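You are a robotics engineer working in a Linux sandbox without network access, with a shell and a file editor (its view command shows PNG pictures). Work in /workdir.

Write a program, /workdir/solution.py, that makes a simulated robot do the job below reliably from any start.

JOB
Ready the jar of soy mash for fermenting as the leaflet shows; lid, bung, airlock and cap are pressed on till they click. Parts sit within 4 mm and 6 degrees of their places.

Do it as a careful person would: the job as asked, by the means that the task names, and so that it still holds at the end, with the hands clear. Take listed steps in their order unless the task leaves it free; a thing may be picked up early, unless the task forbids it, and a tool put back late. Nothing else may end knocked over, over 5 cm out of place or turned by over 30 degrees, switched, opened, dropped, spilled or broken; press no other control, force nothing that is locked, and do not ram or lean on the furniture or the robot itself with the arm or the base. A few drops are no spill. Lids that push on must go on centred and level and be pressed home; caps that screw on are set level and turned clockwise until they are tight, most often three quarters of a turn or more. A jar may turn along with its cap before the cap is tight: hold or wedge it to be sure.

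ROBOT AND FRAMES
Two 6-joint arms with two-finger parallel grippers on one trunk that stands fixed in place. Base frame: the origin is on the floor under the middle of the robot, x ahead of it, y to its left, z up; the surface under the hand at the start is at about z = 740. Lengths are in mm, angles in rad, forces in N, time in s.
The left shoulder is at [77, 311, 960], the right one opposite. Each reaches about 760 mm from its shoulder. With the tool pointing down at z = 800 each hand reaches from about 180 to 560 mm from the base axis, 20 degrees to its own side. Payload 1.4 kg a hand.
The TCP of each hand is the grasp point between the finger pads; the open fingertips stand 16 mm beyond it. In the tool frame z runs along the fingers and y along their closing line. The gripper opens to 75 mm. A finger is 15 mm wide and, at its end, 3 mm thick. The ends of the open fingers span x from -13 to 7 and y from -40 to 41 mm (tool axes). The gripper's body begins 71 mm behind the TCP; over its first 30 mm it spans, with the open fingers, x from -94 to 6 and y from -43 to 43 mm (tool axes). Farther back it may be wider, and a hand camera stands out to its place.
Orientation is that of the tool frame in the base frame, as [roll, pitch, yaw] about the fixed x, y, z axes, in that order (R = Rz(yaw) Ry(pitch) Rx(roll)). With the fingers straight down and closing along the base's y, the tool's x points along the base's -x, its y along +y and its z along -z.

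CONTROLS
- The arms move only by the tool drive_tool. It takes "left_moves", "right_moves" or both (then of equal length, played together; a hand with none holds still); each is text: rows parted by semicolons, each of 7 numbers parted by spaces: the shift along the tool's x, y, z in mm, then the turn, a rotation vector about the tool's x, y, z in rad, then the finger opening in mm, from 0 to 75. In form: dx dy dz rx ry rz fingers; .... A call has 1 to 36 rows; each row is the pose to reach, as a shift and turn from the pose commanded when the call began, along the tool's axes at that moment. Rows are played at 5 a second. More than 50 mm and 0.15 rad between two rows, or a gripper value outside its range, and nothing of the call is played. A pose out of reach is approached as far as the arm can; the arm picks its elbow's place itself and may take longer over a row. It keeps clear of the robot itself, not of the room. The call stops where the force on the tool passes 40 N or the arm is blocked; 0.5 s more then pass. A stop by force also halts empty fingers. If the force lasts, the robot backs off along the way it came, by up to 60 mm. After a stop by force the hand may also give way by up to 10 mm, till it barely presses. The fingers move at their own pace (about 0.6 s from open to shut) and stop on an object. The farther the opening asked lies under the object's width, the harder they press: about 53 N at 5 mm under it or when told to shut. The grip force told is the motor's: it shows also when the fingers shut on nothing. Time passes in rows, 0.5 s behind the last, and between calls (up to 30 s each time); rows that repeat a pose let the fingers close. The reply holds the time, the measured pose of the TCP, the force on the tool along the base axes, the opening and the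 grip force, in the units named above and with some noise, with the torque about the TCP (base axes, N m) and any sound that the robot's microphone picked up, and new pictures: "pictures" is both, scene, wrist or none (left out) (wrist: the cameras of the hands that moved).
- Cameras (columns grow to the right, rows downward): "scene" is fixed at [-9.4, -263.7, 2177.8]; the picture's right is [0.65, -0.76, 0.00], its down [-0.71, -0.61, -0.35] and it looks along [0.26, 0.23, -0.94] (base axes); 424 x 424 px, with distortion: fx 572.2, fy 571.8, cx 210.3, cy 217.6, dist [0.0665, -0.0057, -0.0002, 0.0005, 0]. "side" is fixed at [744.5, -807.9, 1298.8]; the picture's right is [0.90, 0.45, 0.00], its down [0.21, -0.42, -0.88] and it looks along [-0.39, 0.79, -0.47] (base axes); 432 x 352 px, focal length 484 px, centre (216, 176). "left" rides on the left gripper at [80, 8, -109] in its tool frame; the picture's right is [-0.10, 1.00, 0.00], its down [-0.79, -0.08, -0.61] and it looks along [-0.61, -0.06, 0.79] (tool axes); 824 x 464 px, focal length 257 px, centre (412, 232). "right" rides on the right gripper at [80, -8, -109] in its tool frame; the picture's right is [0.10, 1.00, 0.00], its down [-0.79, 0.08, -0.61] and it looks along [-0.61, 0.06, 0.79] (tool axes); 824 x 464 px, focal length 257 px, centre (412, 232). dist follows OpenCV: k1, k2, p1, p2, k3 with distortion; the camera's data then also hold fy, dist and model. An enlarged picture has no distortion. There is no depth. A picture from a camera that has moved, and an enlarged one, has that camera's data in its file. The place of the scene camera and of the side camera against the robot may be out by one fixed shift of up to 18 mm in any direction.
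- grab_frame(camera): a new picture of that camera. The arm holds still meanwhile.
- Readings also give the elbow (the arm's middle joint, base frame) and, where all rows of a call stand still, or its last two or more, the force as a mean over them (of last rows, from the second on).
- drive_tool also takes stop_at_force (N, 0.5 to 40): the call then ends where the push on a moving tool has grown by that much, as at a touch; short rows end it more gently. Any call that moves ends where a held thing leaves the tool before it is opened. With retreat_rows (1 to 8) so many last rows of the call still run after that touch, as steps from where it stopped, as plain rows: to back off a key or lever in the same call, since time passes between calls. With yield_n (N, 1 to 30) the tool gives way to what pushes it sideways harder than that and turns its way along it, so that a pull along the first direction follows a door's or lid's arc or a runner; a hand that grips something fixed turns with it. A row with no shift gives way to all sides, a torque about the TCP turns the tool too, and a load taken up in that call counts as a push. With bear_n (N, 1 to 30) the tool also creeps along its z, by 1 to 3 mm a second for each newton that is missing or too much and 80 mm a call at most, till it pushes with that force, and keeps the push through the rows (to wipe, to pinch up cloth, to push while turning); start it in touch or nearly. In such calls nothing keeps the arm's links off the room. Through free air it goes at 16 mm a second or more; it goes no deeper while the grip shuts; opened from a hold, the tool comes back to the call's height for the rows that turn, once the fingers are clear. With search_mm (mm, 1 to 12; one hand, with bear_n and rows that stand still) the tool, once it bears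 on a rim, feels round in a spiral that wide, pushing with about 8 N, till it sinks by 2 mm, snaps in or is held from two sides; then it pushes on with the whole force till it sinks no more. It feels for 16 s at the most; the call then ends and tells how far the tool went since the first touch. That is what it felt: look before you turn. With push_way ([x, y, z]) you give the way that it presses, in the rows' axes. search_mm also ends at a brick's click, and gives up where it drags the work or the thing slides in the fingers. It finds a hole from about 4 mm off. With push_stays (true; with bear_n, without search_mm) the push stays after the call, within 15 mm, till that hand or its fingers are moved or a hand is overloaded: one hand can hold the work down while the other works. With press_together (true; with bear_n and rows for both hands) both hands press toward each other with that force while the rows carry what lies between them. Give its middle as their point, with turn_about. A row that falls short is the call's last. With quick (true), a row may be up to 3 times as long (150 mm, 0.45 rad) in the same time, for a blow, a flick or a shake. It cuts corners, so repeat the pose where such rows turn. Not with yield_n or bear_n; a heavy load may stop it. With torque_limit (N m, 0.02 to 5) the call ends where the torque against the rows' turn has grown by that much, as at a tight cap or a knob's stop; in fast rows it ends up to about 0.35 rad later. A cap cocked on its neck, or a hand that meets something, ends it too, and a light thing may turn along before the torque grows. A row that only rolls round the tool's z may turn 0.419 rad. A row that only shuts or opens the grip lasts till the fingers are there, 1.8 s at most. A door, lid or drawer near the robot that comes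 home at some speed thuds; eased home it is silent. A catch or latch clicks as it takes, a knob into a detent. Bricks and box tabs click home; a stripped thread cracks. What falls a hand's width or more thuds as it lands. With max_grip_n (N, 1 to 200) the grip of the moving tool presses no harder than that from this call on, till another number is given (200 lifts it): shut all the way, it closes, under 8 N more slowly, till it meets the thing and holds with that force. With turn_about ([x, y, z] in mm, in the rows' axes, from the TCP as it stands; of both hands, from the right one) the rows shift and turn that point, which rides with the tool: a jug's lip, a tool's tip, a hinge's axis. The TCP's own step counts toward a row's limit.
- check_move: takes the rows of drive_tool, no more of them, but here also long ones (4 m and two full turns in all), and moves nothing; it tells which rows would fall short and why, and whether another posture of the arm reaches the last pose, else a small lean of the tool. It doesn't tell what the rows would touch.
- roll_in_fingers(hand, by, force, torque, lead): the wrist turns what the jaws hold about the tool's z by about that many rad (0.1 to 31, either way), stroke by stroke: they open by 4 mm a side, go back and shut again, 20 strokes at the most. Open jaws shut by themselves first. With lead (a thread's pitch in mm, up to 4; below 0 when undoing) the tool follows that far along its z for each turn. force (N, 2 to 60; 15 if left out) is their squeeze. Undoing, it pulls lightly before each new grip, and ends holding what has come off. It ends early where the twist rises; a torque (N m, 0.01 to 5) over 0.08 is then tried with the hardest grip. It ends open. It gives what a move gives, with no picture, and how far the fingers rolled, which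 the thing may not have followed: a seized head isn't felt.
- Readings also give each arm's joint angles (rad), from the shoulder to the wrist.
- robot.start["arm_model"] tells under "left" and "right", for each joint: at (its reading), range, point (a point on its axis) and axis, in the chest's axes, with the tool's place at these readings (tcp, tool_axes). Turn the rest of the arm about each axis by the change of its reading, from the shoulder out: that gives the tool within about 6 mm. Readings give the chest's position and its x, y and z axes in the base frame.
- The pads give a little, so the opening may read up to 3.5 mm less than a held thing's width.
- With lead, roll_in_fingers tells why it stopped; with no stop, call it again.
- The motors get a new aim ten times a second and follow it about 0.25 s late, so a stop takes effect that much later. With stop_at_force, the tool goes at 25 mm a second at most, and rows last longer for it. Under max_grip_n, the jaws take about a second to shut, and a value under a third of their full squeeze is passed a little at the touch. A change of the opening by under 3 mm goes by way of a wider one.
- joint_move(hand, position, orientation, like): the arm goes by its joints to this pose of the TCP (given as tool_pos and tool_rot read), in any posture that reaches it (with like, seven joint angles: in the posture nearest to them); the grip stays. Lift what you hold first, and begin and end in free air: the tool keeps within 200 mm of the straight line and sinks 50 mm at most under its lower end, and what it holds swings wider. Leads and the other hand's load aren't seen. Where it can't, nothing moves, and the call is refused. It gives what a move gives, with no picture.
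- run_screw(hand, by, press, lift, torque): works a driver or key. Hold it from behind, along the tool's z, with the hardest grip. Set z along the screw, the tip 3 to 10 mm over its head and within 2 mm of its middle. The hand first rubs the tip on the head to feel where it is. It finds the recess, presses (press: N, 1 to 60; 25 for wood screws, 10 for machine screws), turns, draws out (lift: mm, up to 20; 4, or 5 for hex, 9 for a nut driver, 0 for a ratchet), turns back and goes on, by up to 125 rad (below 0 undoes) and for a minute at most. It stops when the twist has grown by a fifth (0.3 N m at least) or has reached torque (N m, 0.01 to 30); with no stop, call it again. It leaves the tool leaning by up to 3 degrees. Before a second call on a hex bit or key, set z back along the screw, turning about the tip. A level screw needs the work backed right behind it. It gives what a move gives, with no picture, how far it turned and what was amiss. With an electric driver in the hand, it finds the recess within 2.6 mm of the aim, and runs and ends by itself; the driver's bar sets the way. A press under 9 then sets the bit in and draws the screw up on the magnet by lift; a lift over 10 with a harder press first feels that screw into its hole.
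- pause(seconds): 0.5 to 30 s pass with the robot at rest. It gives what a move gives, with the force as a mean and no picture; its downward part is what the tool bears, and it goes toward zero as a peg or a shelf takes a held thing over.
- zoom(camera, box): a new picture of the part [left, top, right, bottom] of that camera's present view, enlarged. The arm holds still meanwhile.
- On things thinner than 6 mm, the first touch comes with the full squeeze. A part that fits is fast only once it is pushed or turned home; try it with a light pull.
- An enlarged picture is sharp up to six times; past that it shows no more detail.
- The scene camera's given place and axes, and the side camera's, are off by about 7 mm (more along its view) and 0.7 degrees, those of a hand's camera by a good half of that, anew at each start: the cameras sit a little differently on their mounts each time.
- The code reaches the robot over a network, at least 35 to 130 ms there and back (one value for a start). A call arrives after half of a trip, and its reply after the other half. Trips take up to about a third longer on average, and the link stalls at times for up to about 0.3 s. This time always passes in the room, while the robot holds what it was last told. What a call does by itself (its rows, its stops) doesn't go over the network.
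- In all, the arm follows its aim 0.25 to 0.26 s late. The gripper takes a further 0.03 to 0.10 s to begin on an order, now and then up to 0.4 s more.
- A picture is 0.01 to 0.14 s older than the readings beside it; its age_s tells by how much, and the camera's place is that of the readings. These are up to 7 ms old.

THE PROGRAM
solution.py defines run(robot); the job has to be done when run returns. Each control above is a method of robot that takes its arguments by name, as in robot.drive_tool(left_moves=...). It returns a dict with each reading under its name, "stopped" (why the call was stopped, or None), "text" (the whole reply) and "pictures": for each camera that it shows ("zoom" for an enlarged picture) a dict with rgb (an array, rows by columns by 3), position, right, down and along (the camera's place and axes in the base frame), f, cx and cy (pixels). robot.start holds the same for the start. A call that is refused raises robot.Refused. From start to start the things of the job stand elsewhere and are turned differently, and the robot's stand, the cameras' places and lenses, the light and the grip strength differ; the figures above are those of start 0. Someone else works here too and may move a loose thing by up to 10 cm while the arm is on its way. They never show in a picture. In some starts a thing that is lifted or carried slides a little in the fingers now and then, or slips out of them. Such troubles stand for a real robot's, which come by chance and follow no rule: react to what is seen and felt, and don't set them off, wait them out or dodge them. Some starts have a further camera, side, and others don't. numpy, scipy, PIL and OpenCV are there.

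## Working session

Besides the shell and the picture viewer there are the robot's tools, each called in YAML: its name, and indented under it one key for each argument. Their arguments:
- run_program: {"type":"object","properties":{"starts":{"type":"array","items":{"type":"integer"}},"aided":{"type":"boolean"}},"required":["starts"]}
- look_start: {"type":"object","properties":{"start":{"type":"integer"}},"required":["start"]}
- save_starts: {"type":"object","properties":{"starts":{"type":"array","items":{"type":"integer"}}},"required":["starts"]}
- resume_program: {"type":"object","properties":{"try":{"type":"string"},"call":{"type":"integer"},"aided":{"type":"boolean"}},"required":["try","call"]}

Start 0 reads:
time_s: 0.0
left_tool_pos: [268.6, 459.0, 990.5]
left_tool_rot: [3.129, 0.0, -3.138]
left_wrist_force: [1.1, -0.3, -0.4]
left_ft_torque: [0.01, 0.03, 0.0]
left_gripper_width: 74.8
left_finger_force: 0.0
left_joint angles: [-0.557, 0.094, 0.0, 1.684, 1.356, 1.581, -0.553]
left_elbow: [98.2, 327.0, 1224.0]
right_tool_pos: [257.2, -467.1, 990.1]
right_tool_rot: [-3.133, -0.007, 3.138]
right_wrist_force: [0.2, 0.5, 0.3]
right_ft_torque: [-0.05, -0.03, -0.04]
right_gripper_width: 75.0
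right_finger_force: 0.0
right_joint angles: [-0.6, 0.082, 0.0, 1.7, 1.36, 1.581, -0.597]
right_elbow: [96.2, -323.6, 1221.2]
chest position: [-0.1, -0.2, 960.0]
chest axes: [[1.0, 0.0, 0.0], [0.0, 1.0, 0.0], [0.0, 0.0, 1.0]]
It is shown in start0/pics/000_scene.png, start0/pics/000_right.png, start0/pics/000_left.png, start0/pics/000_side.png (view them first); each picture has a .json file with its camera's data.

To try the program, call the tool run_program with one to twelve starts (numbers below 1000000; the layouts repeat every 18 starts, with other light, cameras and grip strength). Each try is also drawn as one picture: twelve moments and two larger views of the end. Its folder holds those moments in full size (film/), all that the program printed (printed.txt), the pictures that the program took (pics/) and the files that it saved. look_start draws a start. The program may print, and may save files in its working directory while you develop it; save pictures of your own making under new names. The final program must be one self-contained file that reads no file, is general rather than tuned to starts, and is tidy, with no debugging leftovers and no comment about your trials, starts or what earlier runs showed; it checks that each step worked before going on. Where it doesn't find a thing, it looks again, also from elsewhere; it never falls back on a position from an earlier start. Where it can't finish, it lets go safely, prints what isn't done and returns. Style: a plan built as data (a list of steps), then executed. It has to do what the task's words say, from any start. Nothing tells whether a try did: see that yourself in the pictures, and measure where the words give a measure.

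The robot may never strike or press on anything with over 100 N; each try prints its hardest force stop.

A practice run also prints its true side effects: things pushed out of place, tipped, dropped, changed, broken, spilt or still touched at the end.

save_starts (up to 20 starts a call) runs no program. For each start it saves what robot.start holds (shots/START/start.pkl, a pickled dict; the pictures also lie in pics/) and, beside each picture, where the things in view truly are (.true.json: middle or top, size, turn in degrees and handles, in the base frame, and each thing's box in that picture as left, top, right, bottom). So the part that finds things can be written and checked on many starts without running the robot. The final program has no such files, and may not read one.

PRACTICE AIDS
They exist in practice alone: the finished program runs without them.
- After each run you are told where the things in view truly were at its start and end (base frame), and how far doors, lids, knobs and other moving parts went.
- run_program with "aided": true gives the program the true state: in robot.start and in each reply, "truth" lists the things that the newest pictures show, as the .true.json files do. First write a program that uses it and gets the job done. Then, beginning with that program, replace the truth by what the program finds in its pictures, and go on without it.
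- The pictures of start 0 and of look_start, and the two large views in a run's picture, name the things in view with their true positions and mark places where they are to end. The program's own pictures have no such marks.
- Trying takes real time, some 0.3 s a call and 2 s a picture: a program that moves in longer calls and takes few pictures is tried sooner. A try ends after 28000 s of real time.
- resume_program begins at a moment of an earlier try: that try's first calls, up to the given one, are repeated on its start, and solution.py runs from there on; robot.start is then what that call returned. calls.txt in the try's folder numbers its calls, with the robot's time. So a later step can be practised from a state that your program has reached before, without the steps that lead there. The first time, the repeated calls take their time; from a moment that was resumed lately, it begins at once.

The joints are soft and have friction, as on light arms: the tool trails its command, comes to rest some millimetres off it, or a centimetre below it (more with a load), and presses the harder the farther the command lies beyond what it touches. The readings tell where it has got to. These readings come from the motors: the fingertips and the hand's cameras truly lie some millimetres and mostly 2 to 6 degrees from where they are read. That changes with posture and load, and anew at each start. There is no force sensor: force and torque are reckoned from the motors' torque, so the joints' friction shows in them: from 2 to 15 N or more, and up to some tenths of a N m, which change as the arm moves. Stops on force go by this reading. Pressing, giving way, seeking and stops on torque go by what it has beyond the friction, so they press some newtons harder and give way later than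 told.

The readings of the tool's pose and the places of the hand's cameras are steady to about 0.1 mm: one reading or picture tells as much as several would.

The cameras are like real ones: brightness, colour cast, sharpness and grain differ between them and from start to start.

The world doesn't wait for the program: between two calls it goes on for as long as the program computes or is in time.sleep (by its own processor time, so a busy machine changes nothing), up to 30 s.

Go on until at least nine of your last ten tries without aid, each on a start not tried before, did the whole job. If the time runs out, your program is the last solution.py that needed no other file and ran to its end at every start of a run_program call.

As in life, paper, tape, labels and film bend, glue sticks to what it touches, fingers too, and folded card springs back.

```bash
cd /workdir; ls -laR . | head -60; cat start0/pics/*.json; nproc; free -g; python3 -V; pip list 2>/dev/null
```

```text
.:
total 16
drwxr-xr-x  4 agent agent 4096 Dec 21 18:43 .
drwxr-xr-x 22 root  root  4096 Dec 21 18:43 ..
drwxr-xr-x  2 agent agent 4096 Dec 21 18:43 pics
drwxr-xr-x  3 agent agent 4096 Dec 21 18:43 start0

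./pics:
total 8
drwxr-xr-x 2 agent agent 4096 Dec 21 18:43 .
drwxr-xr-x 4 agent agent 4096 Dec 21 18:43 ..

./start0:
total 12
drwxr-xr-x 3 agent agent 4096 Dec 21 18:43 .
drwxr-xr-x 4 agent agent 4096 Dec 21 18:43 ..
drwxr-xr-x 2 agent agent 4096 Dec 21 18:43 pics

./start0/pics:
total 1456
drwxr-xr-x 2 agent agent   4096 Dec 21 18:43 .
drwxr-xr-x 3 agent agent   4096 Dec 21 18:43 ..
-rw-r--r-- 1 agent agent    197 Jan  1  1970 000_left.json
-rw-r--r-- 1 agent agent 462810 Jan  1  1970 000_left.png
-rw-r--r-- 1 agent agent    198 Jan  1  1970 000_right.json
-rw-r--r-- 1 agent agent 470935 Jan  1  1970 000_right.png
-rw-r--r-- 1 agent agent    274 Jan  1  1970 000_scene.json
-rw-r--r-- 1 agent agent 278044 Jan  1  1970 000_scene.png
-rw-r--r-- 1 agent agent    194 Jan  1  1970 000_side.json
-rw-r--r-- 1 agent agent 251688 Jan  1  1970 000_side.png
{"position": [188.7, 465.4, 1099.2], "right": [0.0929, 0.9956, 0.0107], "down": [0.7886, -0.0802, 0.6096], "along": [0.6078, -0.0482, -0.7925], "f": 257.1, "cx": 412.0, "cy": 232.0, "age_s": 0.038}{"position": [176.7, -474.0, 1099.6], "right": [-0.0954, 0.9954, -0.0078], "down": [0.7927, 0.0807, 0.6043], "along": [0.6021, 0.0515, -0.7968], "f": 257.1, "cx": 412.0, "cy": 232.0, "age_s": 0.036}{"position": [-9.4, -263.7, 2177.8], "right": [0.6521, -0.7582, 0.0], "down": [-0.711, -0.6115, -0.3473], "along": [0.2633, 0.2265, -0.9377], "f": 572.2, "cx": 210.3, "cy": 217.6, "fy": 571.8, "dist": [0.0665, -0.0057, -0.0002, 0.0005, 0], "model": "radial", "age_s": 0.063}{"position": [744.5, -807.9, 1298.8], "right": [0.895, 0.446, 0.0], "down": [0.2089, -0.4192, -0.8836], "along": [-0.3941, 0.7908, -0.4683], "f": 483.6, "cx": 216.0, "cy": 176.0, "age_s": 0.083}2
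               total        used        free      shared  buff/cache   available
Mem:               3           0           3           0           0           3
Swap:              0           0           0
Python 3.13.15
```

View /workdir/start0/pics/000_scene.png

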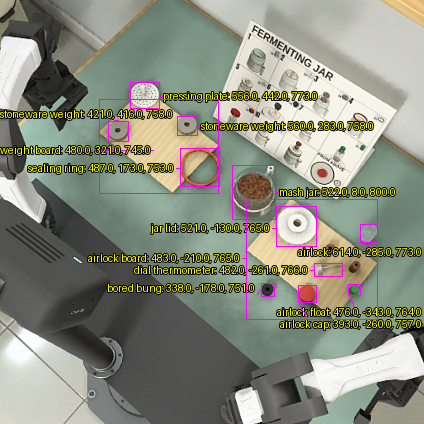

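View /workdir/start0/pics/000_right.png

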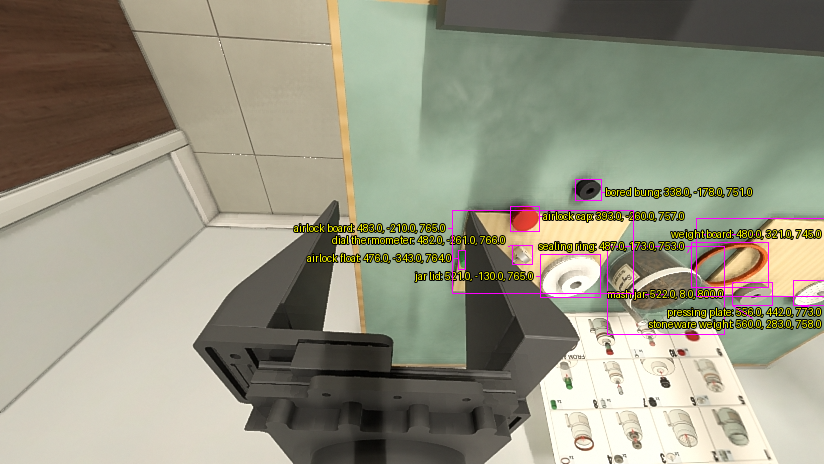

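View /workdir/start0/pics/000_left.png

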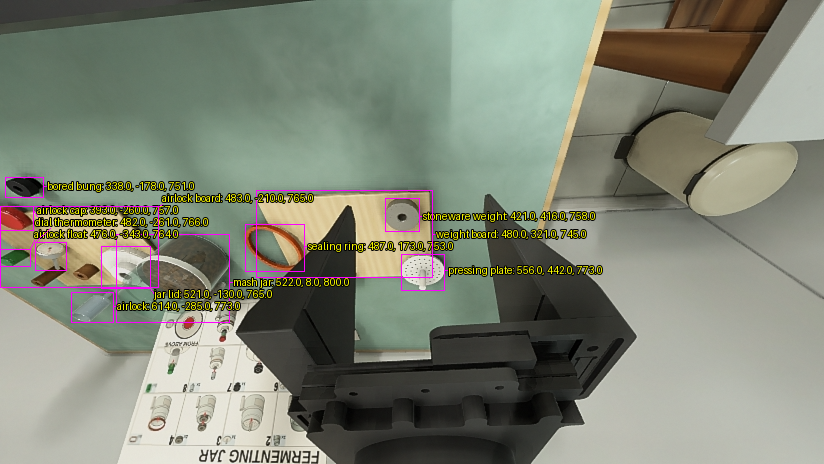

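View /workdir/start0/pics/000_side.png

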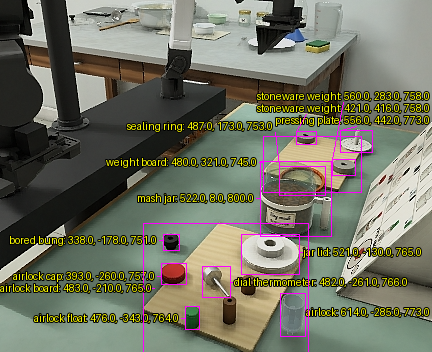

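save_starts:
  starts: [0,1,2,3,4,5,6,7,8,9,10,11,12,13,14,15,16,17]

```text
shots/0: start.pkl, pics/000_scene.true.json, pics/000_right.true.json, pics/000_left.true.json, pics/000_side.true.json
shots/1: start.pkl, pics/000_scene.true.json, pics/000_right.true.json, pics/000_left.true.json, pics/000_side.true.json
shots/2: start.pkl, pics/000_scene.true.json, pics/000_right.true.json, pics/000_left.true.json, pics/000_side.true.json
shots/3: start.pkl, pics/000_scene.true.json, pics/000_right.true.json, pics/000_left.true.json, pics/000_side.true.json
shots/4: start.pkl, pics/000_scene.true.json, pics/000_right.true.json, pics/000_left.true.json, pics/000_side.true.json
shots/5: start.pkl, pics/000_scene.true.json, pics/000_right.true.json, pics/000_left.true.json, pics/000_side.true.json
shots/6: start.pkl, pics/000_scene.true.json, pics/000_right.true.json, pics/000_left.true.json, pics/000_side.true.json
shots/7: start.pkl, pics/000_scene.true.json, pics/000_right.true.json, pics/000_left.true.json, pics/000_side.true.json
shots/8: start.pkl, pics/000_scene.true.json, pics/000_right.true.json, pics/000_left.true.json, pics/000_side.true.json
shots/9: start.pkl, pics/000_scene.true.json, pics/000_right.true.json, pics/000_left.true.json, pics/000_side.true.json
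shots/10: start.pkl, pics/000_scene.true.json, pics/000_right.true.json, pics/000_left.true.json, pics/000_side.true.json
shots/11: start.pkl, pics/000_scene.true.json, pics/000_right.true.json, pics/000_left.true.json, pics/000_side.true.json
shots/12: start.pkl, pics/000_scene.true.json, pics/000_right.true.json, pics/000_left.true.json, pics/000_side.true.json
shots/13: start.pkl, pics/000_scene.true.json, pics/000_right.true.json, pics/000_left.true.json, pics/000_side.true.json
shots/14: start.pkl, pics/000_scene.true.json, pics/000_right.true.json, pics/000_left.true.json, pics/000_side.true.json
shots/15: start.pkl, pics/000_scene.true.json, pics/000_right.true.json, pics/000_left.true.json, pics/000_side.true.json
shots/16: start.pkl, pics/000_scene.true.json, pics/000_right.true.json, pics/000_left.true.json, pics/000_side.true.json
shots/17: start.pkl, pics/000_scene.true.json, pics/000_right.true.json, pics/000_left.true.json, pics/000_side.true.json
```

```bash
cd /workdir; cat > solution.py <<'E'
from PIL import Image
def run(robot):
    print(robot.start.keys())
    print(robot.start['text'])
    print(robot.start['arm_model'])
    for i,b in enumerate([[215,15,410,210],[235,15,315,95],[215,70,295,150],[280,50,360,130],[260,105,340,185],[330,80,410,160],[300,130,380,210],[225,155,295,225],[90,75,225,210],[240,190,385,335]]):
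        r=robot.zoom(camera='scene',box=b)
        print(r['pictures']['zoom']['rgb'].shape, {k:v for k,v in r['pictures']['zoom'].items() if k!='rgb'})
    r=robot.zoom(camera='right',box=[520,300,780,464])
    r=robot.zoom(camera='left',box=[110,300,330,464])
    print(r['text'])
E
```

```text
(no output)
```

run_program:
  starts: [0]
  aided: true

```text
start 0: the program ran to its end; ended at 1 s after 12 calls; force stops 0; side effects: none; picture: runs/002_start0/film.png
truly, at the start (base frame, mm): mash jar middle [522.0, 8.0, 800.0], turned 4.0 degrees; pressing plate middle [556.0, 442.0, 773.0], turned -173.0 degrees; stoneware weight middle [421.0, 416.0, 758.0], turned -91.0 degrees; stoneware weight middle [560.0, 283.0, 758.0], turned 146.0 degrees; sealing ring middle [487.0, 173.0, 753.0], turned 4.0 degrees; airlock float middle [476.0, -343.0, 764.0], turned 13.0 degrees; dial thermometer middle [482.0, -261.0, 766.0], turned -126.0 degrees; jar lid middle [521.0, -130.0, 765.0], turned -90.0 degrees; bored bung middle [338.0, -178.0, 751.0], turned 48.0 degrees; airlock middle [614.0, -285.0, 773.0], turned -167.0 degrees; airlock cap middle [393.0, -260.0, 757.0], turned 87.0 degrees; weight board middle [480.0, 321.0, 745.0], turned -91.0 degrees; airlock board middle [483.0, -210.0, 765.0], turned -90.0 degrees
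truly, at the end (base frame, mm): mash jar middle [522.0, 8.0, 800.0], turned 4.0 degrees; pressing plate middle [556.0, 442.0, 773.0], turned -173.0 degrees; stoneware weight middle [421.0, 416.0, 758.0], turned -91.0 degrees; stoneware weight middle [560.0, 283.0, 758.0], turned 146.0 degrees; sealing ring middle [487.0, 173.0, 753.0], turned 4.0 degrees; airlock float middle [476.0, -343.0, 764.0], turned 13.0 degrees; dial thermometer middle [482.0, -261.0, 766.0], turned -126.0 degrees; jar lid middle [521.0, -130.0, 765.0], turned -90.0 degrees; bored bung middle [338.0, -178.0, 751.0], turned 48.0 degrees; airlock middle [614.0, -285.0, 773.0], turned -167.0 degrees; airlock cap middle [393.0, -260.0, 757.0], turned 87.0 degrees; weight board middle [480.0, 321.0, 745.0], turned -91.0 degrees; airlock board middle [483.0, -210.0, 765.0], turned -90.0 degrees
, -263.7, 2177.8]), 'right': array([ 0.6521, -0.7582,  0.    ]), 'down': array([-0.711 , -0.6115, -0.3473]), 'along': array([ 0.2633,  0.2265, -0.9377]), 'f': 1253.5, 'cx': -10.1, 'cy': 440.4, 'age_s': 0.106}
(424, 424, 3) {'position': array([  -9.4, -263.7, 2177.8]), 'right': array([ 0.6521, -0.7582,  0.    ]), 'down': array([-0.711 , -0.6115, -0.3473]), 'along': array([ 0.2633,  0.2265, -0.9377]), 'f': 3045.4, 'cx': -130.2, 'cy': 1071.5, 'age_s': 0.11}
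(424, 424, 3) {'position': array([  -9.4, -263.7, 2177.8]), 'right': array([ 0.6521, -0.7582,  0.    ]), 'down': array([-0.711 , -0.6115, -0.3473]), 'along': array([ 0.2633,  0.2265, -0.9377]), 'f': 3039.2, 'cx': -24.9, 'cy': 781.4, 'age_s': 0.103}
(424, 424, 3) {'position': array([  -9.4, -263.7, 2177.8]), 'right': array([ 0.6521, -0.7582,  0.    ]), 'down': array([-0.711 , -0.6115, -0.3473]), 'along': array([ 0.2633,  0.2265, -0.9377]), 'f': 3048.6, 'cx': -368.6, 'cy': 887.7, 'age_s': 0.096}
(424, 424, 3) {'position': array([  -9.4, -263.7, 2177.8]), 'right': array([ 0.6521, -0.7582,  0.    ]), 'down': array([-0.711 , -0.6115, -0.3473]), 'along': array([ 0.2633,  0.2265, -0.9377]), 'f': 3039.2, 'cx': -262.8, 'cy': 596.5, 'age_s': 0.089}
(424, 424, 3) {'position': array([  -9.4, -263.7, 2177.8]), 'right': array([ 0.6521, -0.7582,  0.    ]), 'down': array([-0.711 , -0.6115, -0.3473]), 'along': array([ 0.2633,  0.2265, -0.9377]), 'f': 3045.4, 'cx': -631.0, 'cy': 727.8, 'age_s': 0.072}
(424, 424, 3) {'position': array([  -9.4, -263.7, 2177.8]), 'right': array([ 0.6521, -0.7582,  0.    ]), 'down': array([-0.711 , -0.6115, -0.3473]), 'along': array([ 0.2633,  0.2265, -0.9377]), 'f': 3039.2, 'cx': -473.3, 'cy': 464.0, 'age_s': 0.066}
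(424, 424, 3) {'position': array([  -9.4, -263.7, 2177.8]), 'right': array([ 0.6521, -0.7582,  0.    ]), 'down': array([-0.711 , -0.6115, -0.3473]), 'along': array([ 0.2633,  0.2265, -0.9377]), 'f': 3466.8, 'cx': -88.8, 'cy': 379.2, 'age_s': 0.059}
(424, 424, 3) {'position': array([  -9.4, -263.7, 2177.8]), 'right': array([ 0.6521, -0.7582,  0.    ]), 'down': array([-0.711 , -0.6115, -0.3473]), 'along': array([ 0.2633,  0.2265, -0.9377]), 'f': 1802.0, 'cx': 377.6, 'cy': 447.5, 'age_s': 0.062}
(424, 424, 3) {'position': array([  -9.4, -263.7, 2177.8]), 'right': array([ 0.6521, -0.7582,  0.    ]), 'down': array([-0.711 , -0.6115, -0.3473]), 'along': array([ 0.2633,  0.2265, -0.9377]), 'f': 1676.4, 'cx': -85.7, 'cy': 80.7, 'age_s': 0.055}
2.83 times; it has an f, cx and cy of its own
```

```bash
cd /workdir; ls -R runs | head -70; head -c 7000 runs/002_start0/printed.txt; cat shots/0/pics/000_scene.true.json; cat runs/002_start0/calls.txt
```

```text
runs:
002_start0

runs/002_start0:
calls.txt
film
film.png
pics
printed.txt
solution.py

runs/002_start0/film:
00_0s.png
01_0s.png
02_0s.png
03_0s.png
04_0s.png
05_0s.png
06_1s.png
07_1s.png
08_1s.png
09_1s.png
10_1s.png
11_1s.png

runs/002_start0/pics:
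000_left.json
000_left.png
000_right.json
000_right.png
000_scene.json
000_scene.png
000_side.json
000_side.png
001_zoom.json
001_zoom.png
002_zoom.json
002_zoom.png
003_zoom.json
003_zoom.png
004_zoom.json
004_zoom.png
005_zoom.json
005_zoom.png
006_zoom.json
006_zoom.png
007_zoom.json
007_zoom.png
008_zoom.json
008_zoom.png
009_zoom.json
009_zoom.png
010_zoom.json
010_zoom.png
011_zoom.json
011_zoom.png
012_zoom.json
012_zoom.png
dict_keys(['stopped', 'text', 'time_s', 'left_tool_pos', 'left_tool_rot', 'left_wrist_force', 'left_ft_torque', 'left_gripper_width', 'left_finger_force', 'left_joint angles', 'left_elbow', 'right_tool_pos', 'right_tool_rot', 'right_wrist_force', 'right_ft_torque', 'right_gripper_width', 'right_finger_force', 'right_joint angles', 'right_elbow', 'chest position', 'chest axes', 'truth', 'pictures', 'arm_model'])
time_s: 0.0
left_tool_pos: [268.6, 459.0, 990.5]
left_tool_rot: [3.129, 0.0, -3.138]
left_wrist_force: [1.1, -0.3, -0.4]
left_ft_torque: [0.01, 0.03, 0.0]
left_gripper_width: 74.8
left_finger_force: 0.0
left_joint angles: [-0.557, 0.094, 0.0, 1.684, 1.356, 1.581, -0.553]
left_elbow: [98.2, 327.0, 1224.0]
right_tool_pos: [257.2, -467.1, 990.1]
right_tool_rot: [-3.133, -0.007, 3.138]
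right_wrist_force: [0.2, 0.5, 0.3]
right_ft_torque: [-0.05, -0.03, -0.04]
right_gripper_width: 75.0
right_finger_force: 0.0
right_joint angles: [-0.6, 0.082, 0.0, 1.7, 1.36, 1.581, -0.597]
right_elbow: [96.2, -323.6, 1221.2]
chest position: [-0.1, -0.2, 960.0]
chest axes: [[1.0, 0.0, 0.0], [0.0, 1.0, 0.0], [0.0, 0.0, 1.0]]
{'left': {'at': [-0.55659, 0.09495, 0.0, 1.68459, 1.35647, 1.58074, -0.55292], 'range': [[-2.58309, 3.01942], [-1.53589, 2.05949], [0.0, 0.0], [0.03491, 3.05433], [-1.53589, 1.53589], [0.03491, 3.10669], [-2.05949, 2.05949]], 'point': [[60.0, 300.0, -40.9], [77.0, 310.5, 0.0], [77.0, 310.5, 0.0], [98.3, 323.8, 262.8], [312.3, 457.0, 270.7], [346.2, 478.1, 196.9], [312.6, 457.6, 161.4]], 'axis': [[0.0, 0.0, -1.0], [-0.5283, 0.849, 0.0], [0.0, 0.0, 0.0], [-0.5283, 0.849, 0.0], [-0.5283, 0.849, 0.0], [0.849, 0.5283, 0.0055], [0.0006, -0.0114, 0.9999]], 'slides': [False, False, False, False, False, False, False], 'tcp': [268.6, 459.0, 30.5], 'tool_axes': [[-1.0, -0.0038, 0.0006], [-0.0038, 0.9999, 0.0114], [-0.0006, 0.0114, -0.9999]]}, 'right': {'at': [-0.60004, 0.08273, 0.0, 1.7003, 1.36048, 1.58214, -0.59673], 'range': [[-2.58309, 3.01942], [-1.53589, 2.05949], [0.0, 0.0], [0.03491, 3.05433], [-1.53589, 1.53589], [0.03491, 3.10669], [-2.05949, 2.05949]], 'point': [[60.0, -300.0, -40.9], [76.5, -311.3, 0.0], [76.5, -311.3, 0.0], [94.5, -323.6, 263.1], [302.6, -466.0, 270.2], [335.1, -488.2, 196.1], [302.2, -466.2, 160.9]], 'axis': [[0.0, 0.0, 1.0], [0.5647, 0.8253, 0.0], [0.0, 0.0, 0.0], [0.5647, 0.8253, 0.0], [0.5647, 0.8253, 0.0], [-0.8253, 0.5647, 0.0018], [-0.0078, -0.0083, -0.9999]], 'slides': [False, False, False, False, False, False, False], 'tcp': [257.2, -467.1, 30.2], 'tool_axes': [[-1.0, 0.0033, 0.0078], [0.0032, 1.0, -0.0084], [-0.0078, -0.0083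, -0.9999]]}}
(424, 424, 3) {'position': array([  -9.4, -263.7, 2177.8]), 'right': array([ 0.6521, -0.7582,  0.    ]), 'down': array([-0.711 , -0.6115, -0.3473]), 'along': array([ 0.2633,  0.2265, -0.9377]), 'f': 1253.5, 'cx': -10.1, 'cy': 440.4, 'age_s': 0.106}
(424, 424, 3) {'position': array([  -9.4, -263.7, 2177.8]), 'right': array([ 0.6521, -0.7582,  0.    ]), 'down': array([-0.711 , -0.6115, -0.3473]), 'along': array([ 0.2633,  0.2265, -0.9377]), 'f': 3045.4, 'cx': -130.2, 'cy': 1071.5, 'age_s': 0.11}
(424, 424, 3) {'position': array([  -9.4, -263.7, 2177.8]), 'right': array([ 0.6521, -0.7582,  0.    ]), 'down': array([-0.711 , -0.6115, -0.3473]), 'along': array([ 0.2633,  0.2265, -0.9377]), 'f': 3039.2, 'cx': -24.9, 'cy': 781.4, 'age_s': 0.103}
(424, 424, 3) {'position': array([  -9.4, -263.7, 2177.8]), 'right': array([ 0.6521, -0.7582,  0.    ]), 'down': array([-0.711 , -0.6115, -0.3473]), 'along': array([ 0.2633,  0.2265, -0.9377]), 'f': 3048.6, 'cx': -368.6, 'cy': 887.7, 'age_s': 0.096}
(424, 424, 3) {'position': array([  -9.4, -263.7, 2177.8]), 'right': array([ 0.6521, -0.7582,  0.    ]), 'down': array([-0.711 , -0.6115, -0.3473]), 'along': array([ 0.2633,  0.2265, -0.9377]), 'f': 3039.2, 'cx': -262.8, 'cy': 596.5, 'age_s': 0.089}
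(424, 424, 3) {'position': array([  -9.4, -263.7, 2177.8]), 'right': array([ 0.6521, -0.7582,  0.    ]), 'down': array([-0.711 , -0.6115, -0.3473]), 'along': array([ 0.2633,  0.2265, -0.9377]), 'f': 3045.4, 'cx': -631.0, 'cy': 727.8, 'age_s': 0.072}
(424, 424, 3) {'position': array([  -9.4, -263.7, 2177.8]), 'right': array([ 0.6521, -0.7582,  0.    ]), 'down': array([-0.711 , -0.6115, -0.3473]), 'along': array([ 0.2633,  0.2265, -0.9377]), 'f': 3039.2, 'cx': -473.3, 'cy': 464.0, 'age_s': 0.066}
(424, 424, 3) {'position': array([  -9.4, -263.7, 2177.8]), 'right': array([ 0.6521, -0.7582,  0.    ]), 'down': array([-0.711 , -0.6115, -0.3473]), 'along': array([ 0.2633,  0.2265, -0.9377]), 'f': 3466.8, 'cx': -88.8, 'cy': 379.2, 'age_s': 0.059}
(424, 424, 3) {'position': array([  -9.4, -263.7, 2177.8]), 'right': array([ 0.6521, -0.7582,  0.    ]), 'down': array([-0.711 , -0.6115, -0.3473]), 'along': array([ 0.2633,  0.2265, -0.9377]), 'f': 1802.0, 'cx': 377.6, 'cy': 447.5, 'age_s': 0.062}
(424, 424, 3) {'position': array([  -9.4, -263.7, 2177.8]), 'right': array([ 0.6521, -0.7582,  0.    ]), 'down': array([-0.711 , -0.6115, -0.3473]), 'along': array([ 0.2633,  0.2265, -0.9377]), 'f': 1676.4, 'cx': -85.7, 'cy': 80.7, 'age_s': 0.055}
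2.83 times; it has an f, cx and cy of its own
{"time_s": 0.0, "things": [{"name": "mash jar", "centre": [522.0, 8.0, 800.0], "size": [141.0, 108.0, 120.0], "yaw": 4.0, "tilt": 0, "foot_top_z": [740.0, 860.0], "box": [232, 165, 275, 219]}, {"name": "pressing plate", "centre": [556.0, 442.0, 773.0], "size": [83.0, 83.0, 47.0], "yaw": -173.0, "tilt": 0, "foot_top_z": [750.0, 797.0], "box": [130, 82, 159, 108]}, {"name": "stoneware weight", "centre": [421.0, 416.0, 758.0], "size": [54.0, 54.0, 16.0], "yaw": -91.0, "tilt": 0, "foot_top_z": [750.0, 766.0], "box": [108, 121, 128, 141]}, {"name": "stoneware weight", "centre": [560.0, 283.0, 758.0], "size": [54.0, 54.0, 16.0], "yaw": 146.0, "tilt": 0, "foot_top_z": [750.0, 766.0], "box": [177, 116, 197, 135]}, {"name": "sealing ring", "centre": [487.0, 173.0, 753.0], "size": [108.0, 108.0, 9.0], "yaw": 4.0, "tilt": 9, "foot_top_z": [739.0, 767.0], "box": [180, 148, 219, 186]}, {"name": "airlock float", "centre": [476.0, -343.0, 764.0], "size": [22.0, 22.0, 28.0], "yaw": 13.0, "tilt": 0, "foot_top_z": [750.0, 778.0], "box": [348, 284, 360, 295]}, {"name": "dial thermometer", "centre": [482.0, -261.0, 766.0], "size": [32.0, 32.0, 68.0], "yaw": -126.0, "tilt": 90, "foot_top_z": [747.0, 784.0], "box": [314, 263, 342, 276]}, {"name": "jar lid", "centre": [521.0, -130.0, 765.0], "size": [105.0, 105.0, 30.0], "yaw": -90.0, "tilt": 0, "foot_top_z": [750.0, 780.0], "box": [276, 206, 316, 246]}, {"name": "bored bung", "centre": [338.0, -178.0, 751.0], "size": [30.0, 29.0, 22.0], "yaw": 48.0, "tilt": 0, "foot_top_z": [740.0, 762.0], "box": [261, 283, 274, 296]}, {"name": "airlock", "centre": [614.0, -285.0, 773.0], "size": [34.0, 34.0, 66.0], "yaw": -167.0, "tilt": 0, "foot_top_z": [740.0, 806.0], "box": [360, 224, 377, 242]}, {"name": "airlock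 cap", "centre": [393.0, -260.0, 757.0], "size": [42.0, 42.0, 14.0], "yaw": 87.0, "tilt": 0, "foot_top_z": [750.0, 764.0], "box": [298, 285, 316, 302]}, {"name": "weight board", "centre": [480.0, 321.0, 745.0], "size": [280.0, 190.0, 10.0], "yaw": -91.0, "tilt": 0, "foot_top_z": [740.0, 750.0], "box": [99, 99, 218, 193]}, {"name": "airlock board", "centre": [483.0, -210.0, 765.0], "size": [280.0, 190.0, 50.0], "yaw": -90.0, "tilt": 0, "foot_top_z": [740.0, 790.0], "box": [246, 199, 377, 319]}]}1 0.1 s zoom
2 0.2 s zoom
3 0.2 s zoom
4 0.3 s zoom
5 0.4 s zoom
6 0.4 s zoom
7 0.5 s zoom
8 0.5 s zoom
9 0.6 s zoom
10 0.7 s zoom
11 0.7 s zoom
12 0.8 s zoom
```

```bash
cd /workdir; cat > mont.py <<'E'
import sys
from PIL import Image, ImageDraw
def mont(files,out,cols=3,scale=1.0,rot=0,label=False):
    ims=[Image.open(f).convert('RGB') for f in files]
    if rot: ims=[i.rotate(rot,expand=False,resample=Image.BICUBIC) for i in ims]
    ims=[i.resize((int(i.width*scale),int(i.height*scale)),Image.LANCZOS) for i in ims]
    w=max(i.width for i in ims);h=max(i.height for i in ims)
    rows=(len(ims)+cols-1)//cols
    M=Image.new('RGB',(w*cols,h*rows))
    for k,i in enumerate(ims):
        if label: ImageDraw.Draw(i).text((3,3),'/'.join(files[k].split('/')[-3:]),fill=(255,255,0))
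        M.paste(i,(w*(k%cols),h*(k//cols)))
    M.save(out)
if __name__=='__main__':
    out,cols,scale=sys.argv[1],int(sys.argv[2]),float(sys.argv[3])
    mont(sys.argv[4:],out,cols,scale,label=True)
E
python3 -c "
from mont import mont
p='runs/002_start0/pics/%03d_zoom.png'
mont([p%i for i in range(2,8)],'/tmp/a.png',3,1.4,rot=25)
mont([p%i for i in [1,8,9,10]],'/tmp/b.png',2,1.8)
mont([p%i for i in [11,12]],'/tmp/c.png',1,1.3,rot=180)
"
```

```text
(no output)
```

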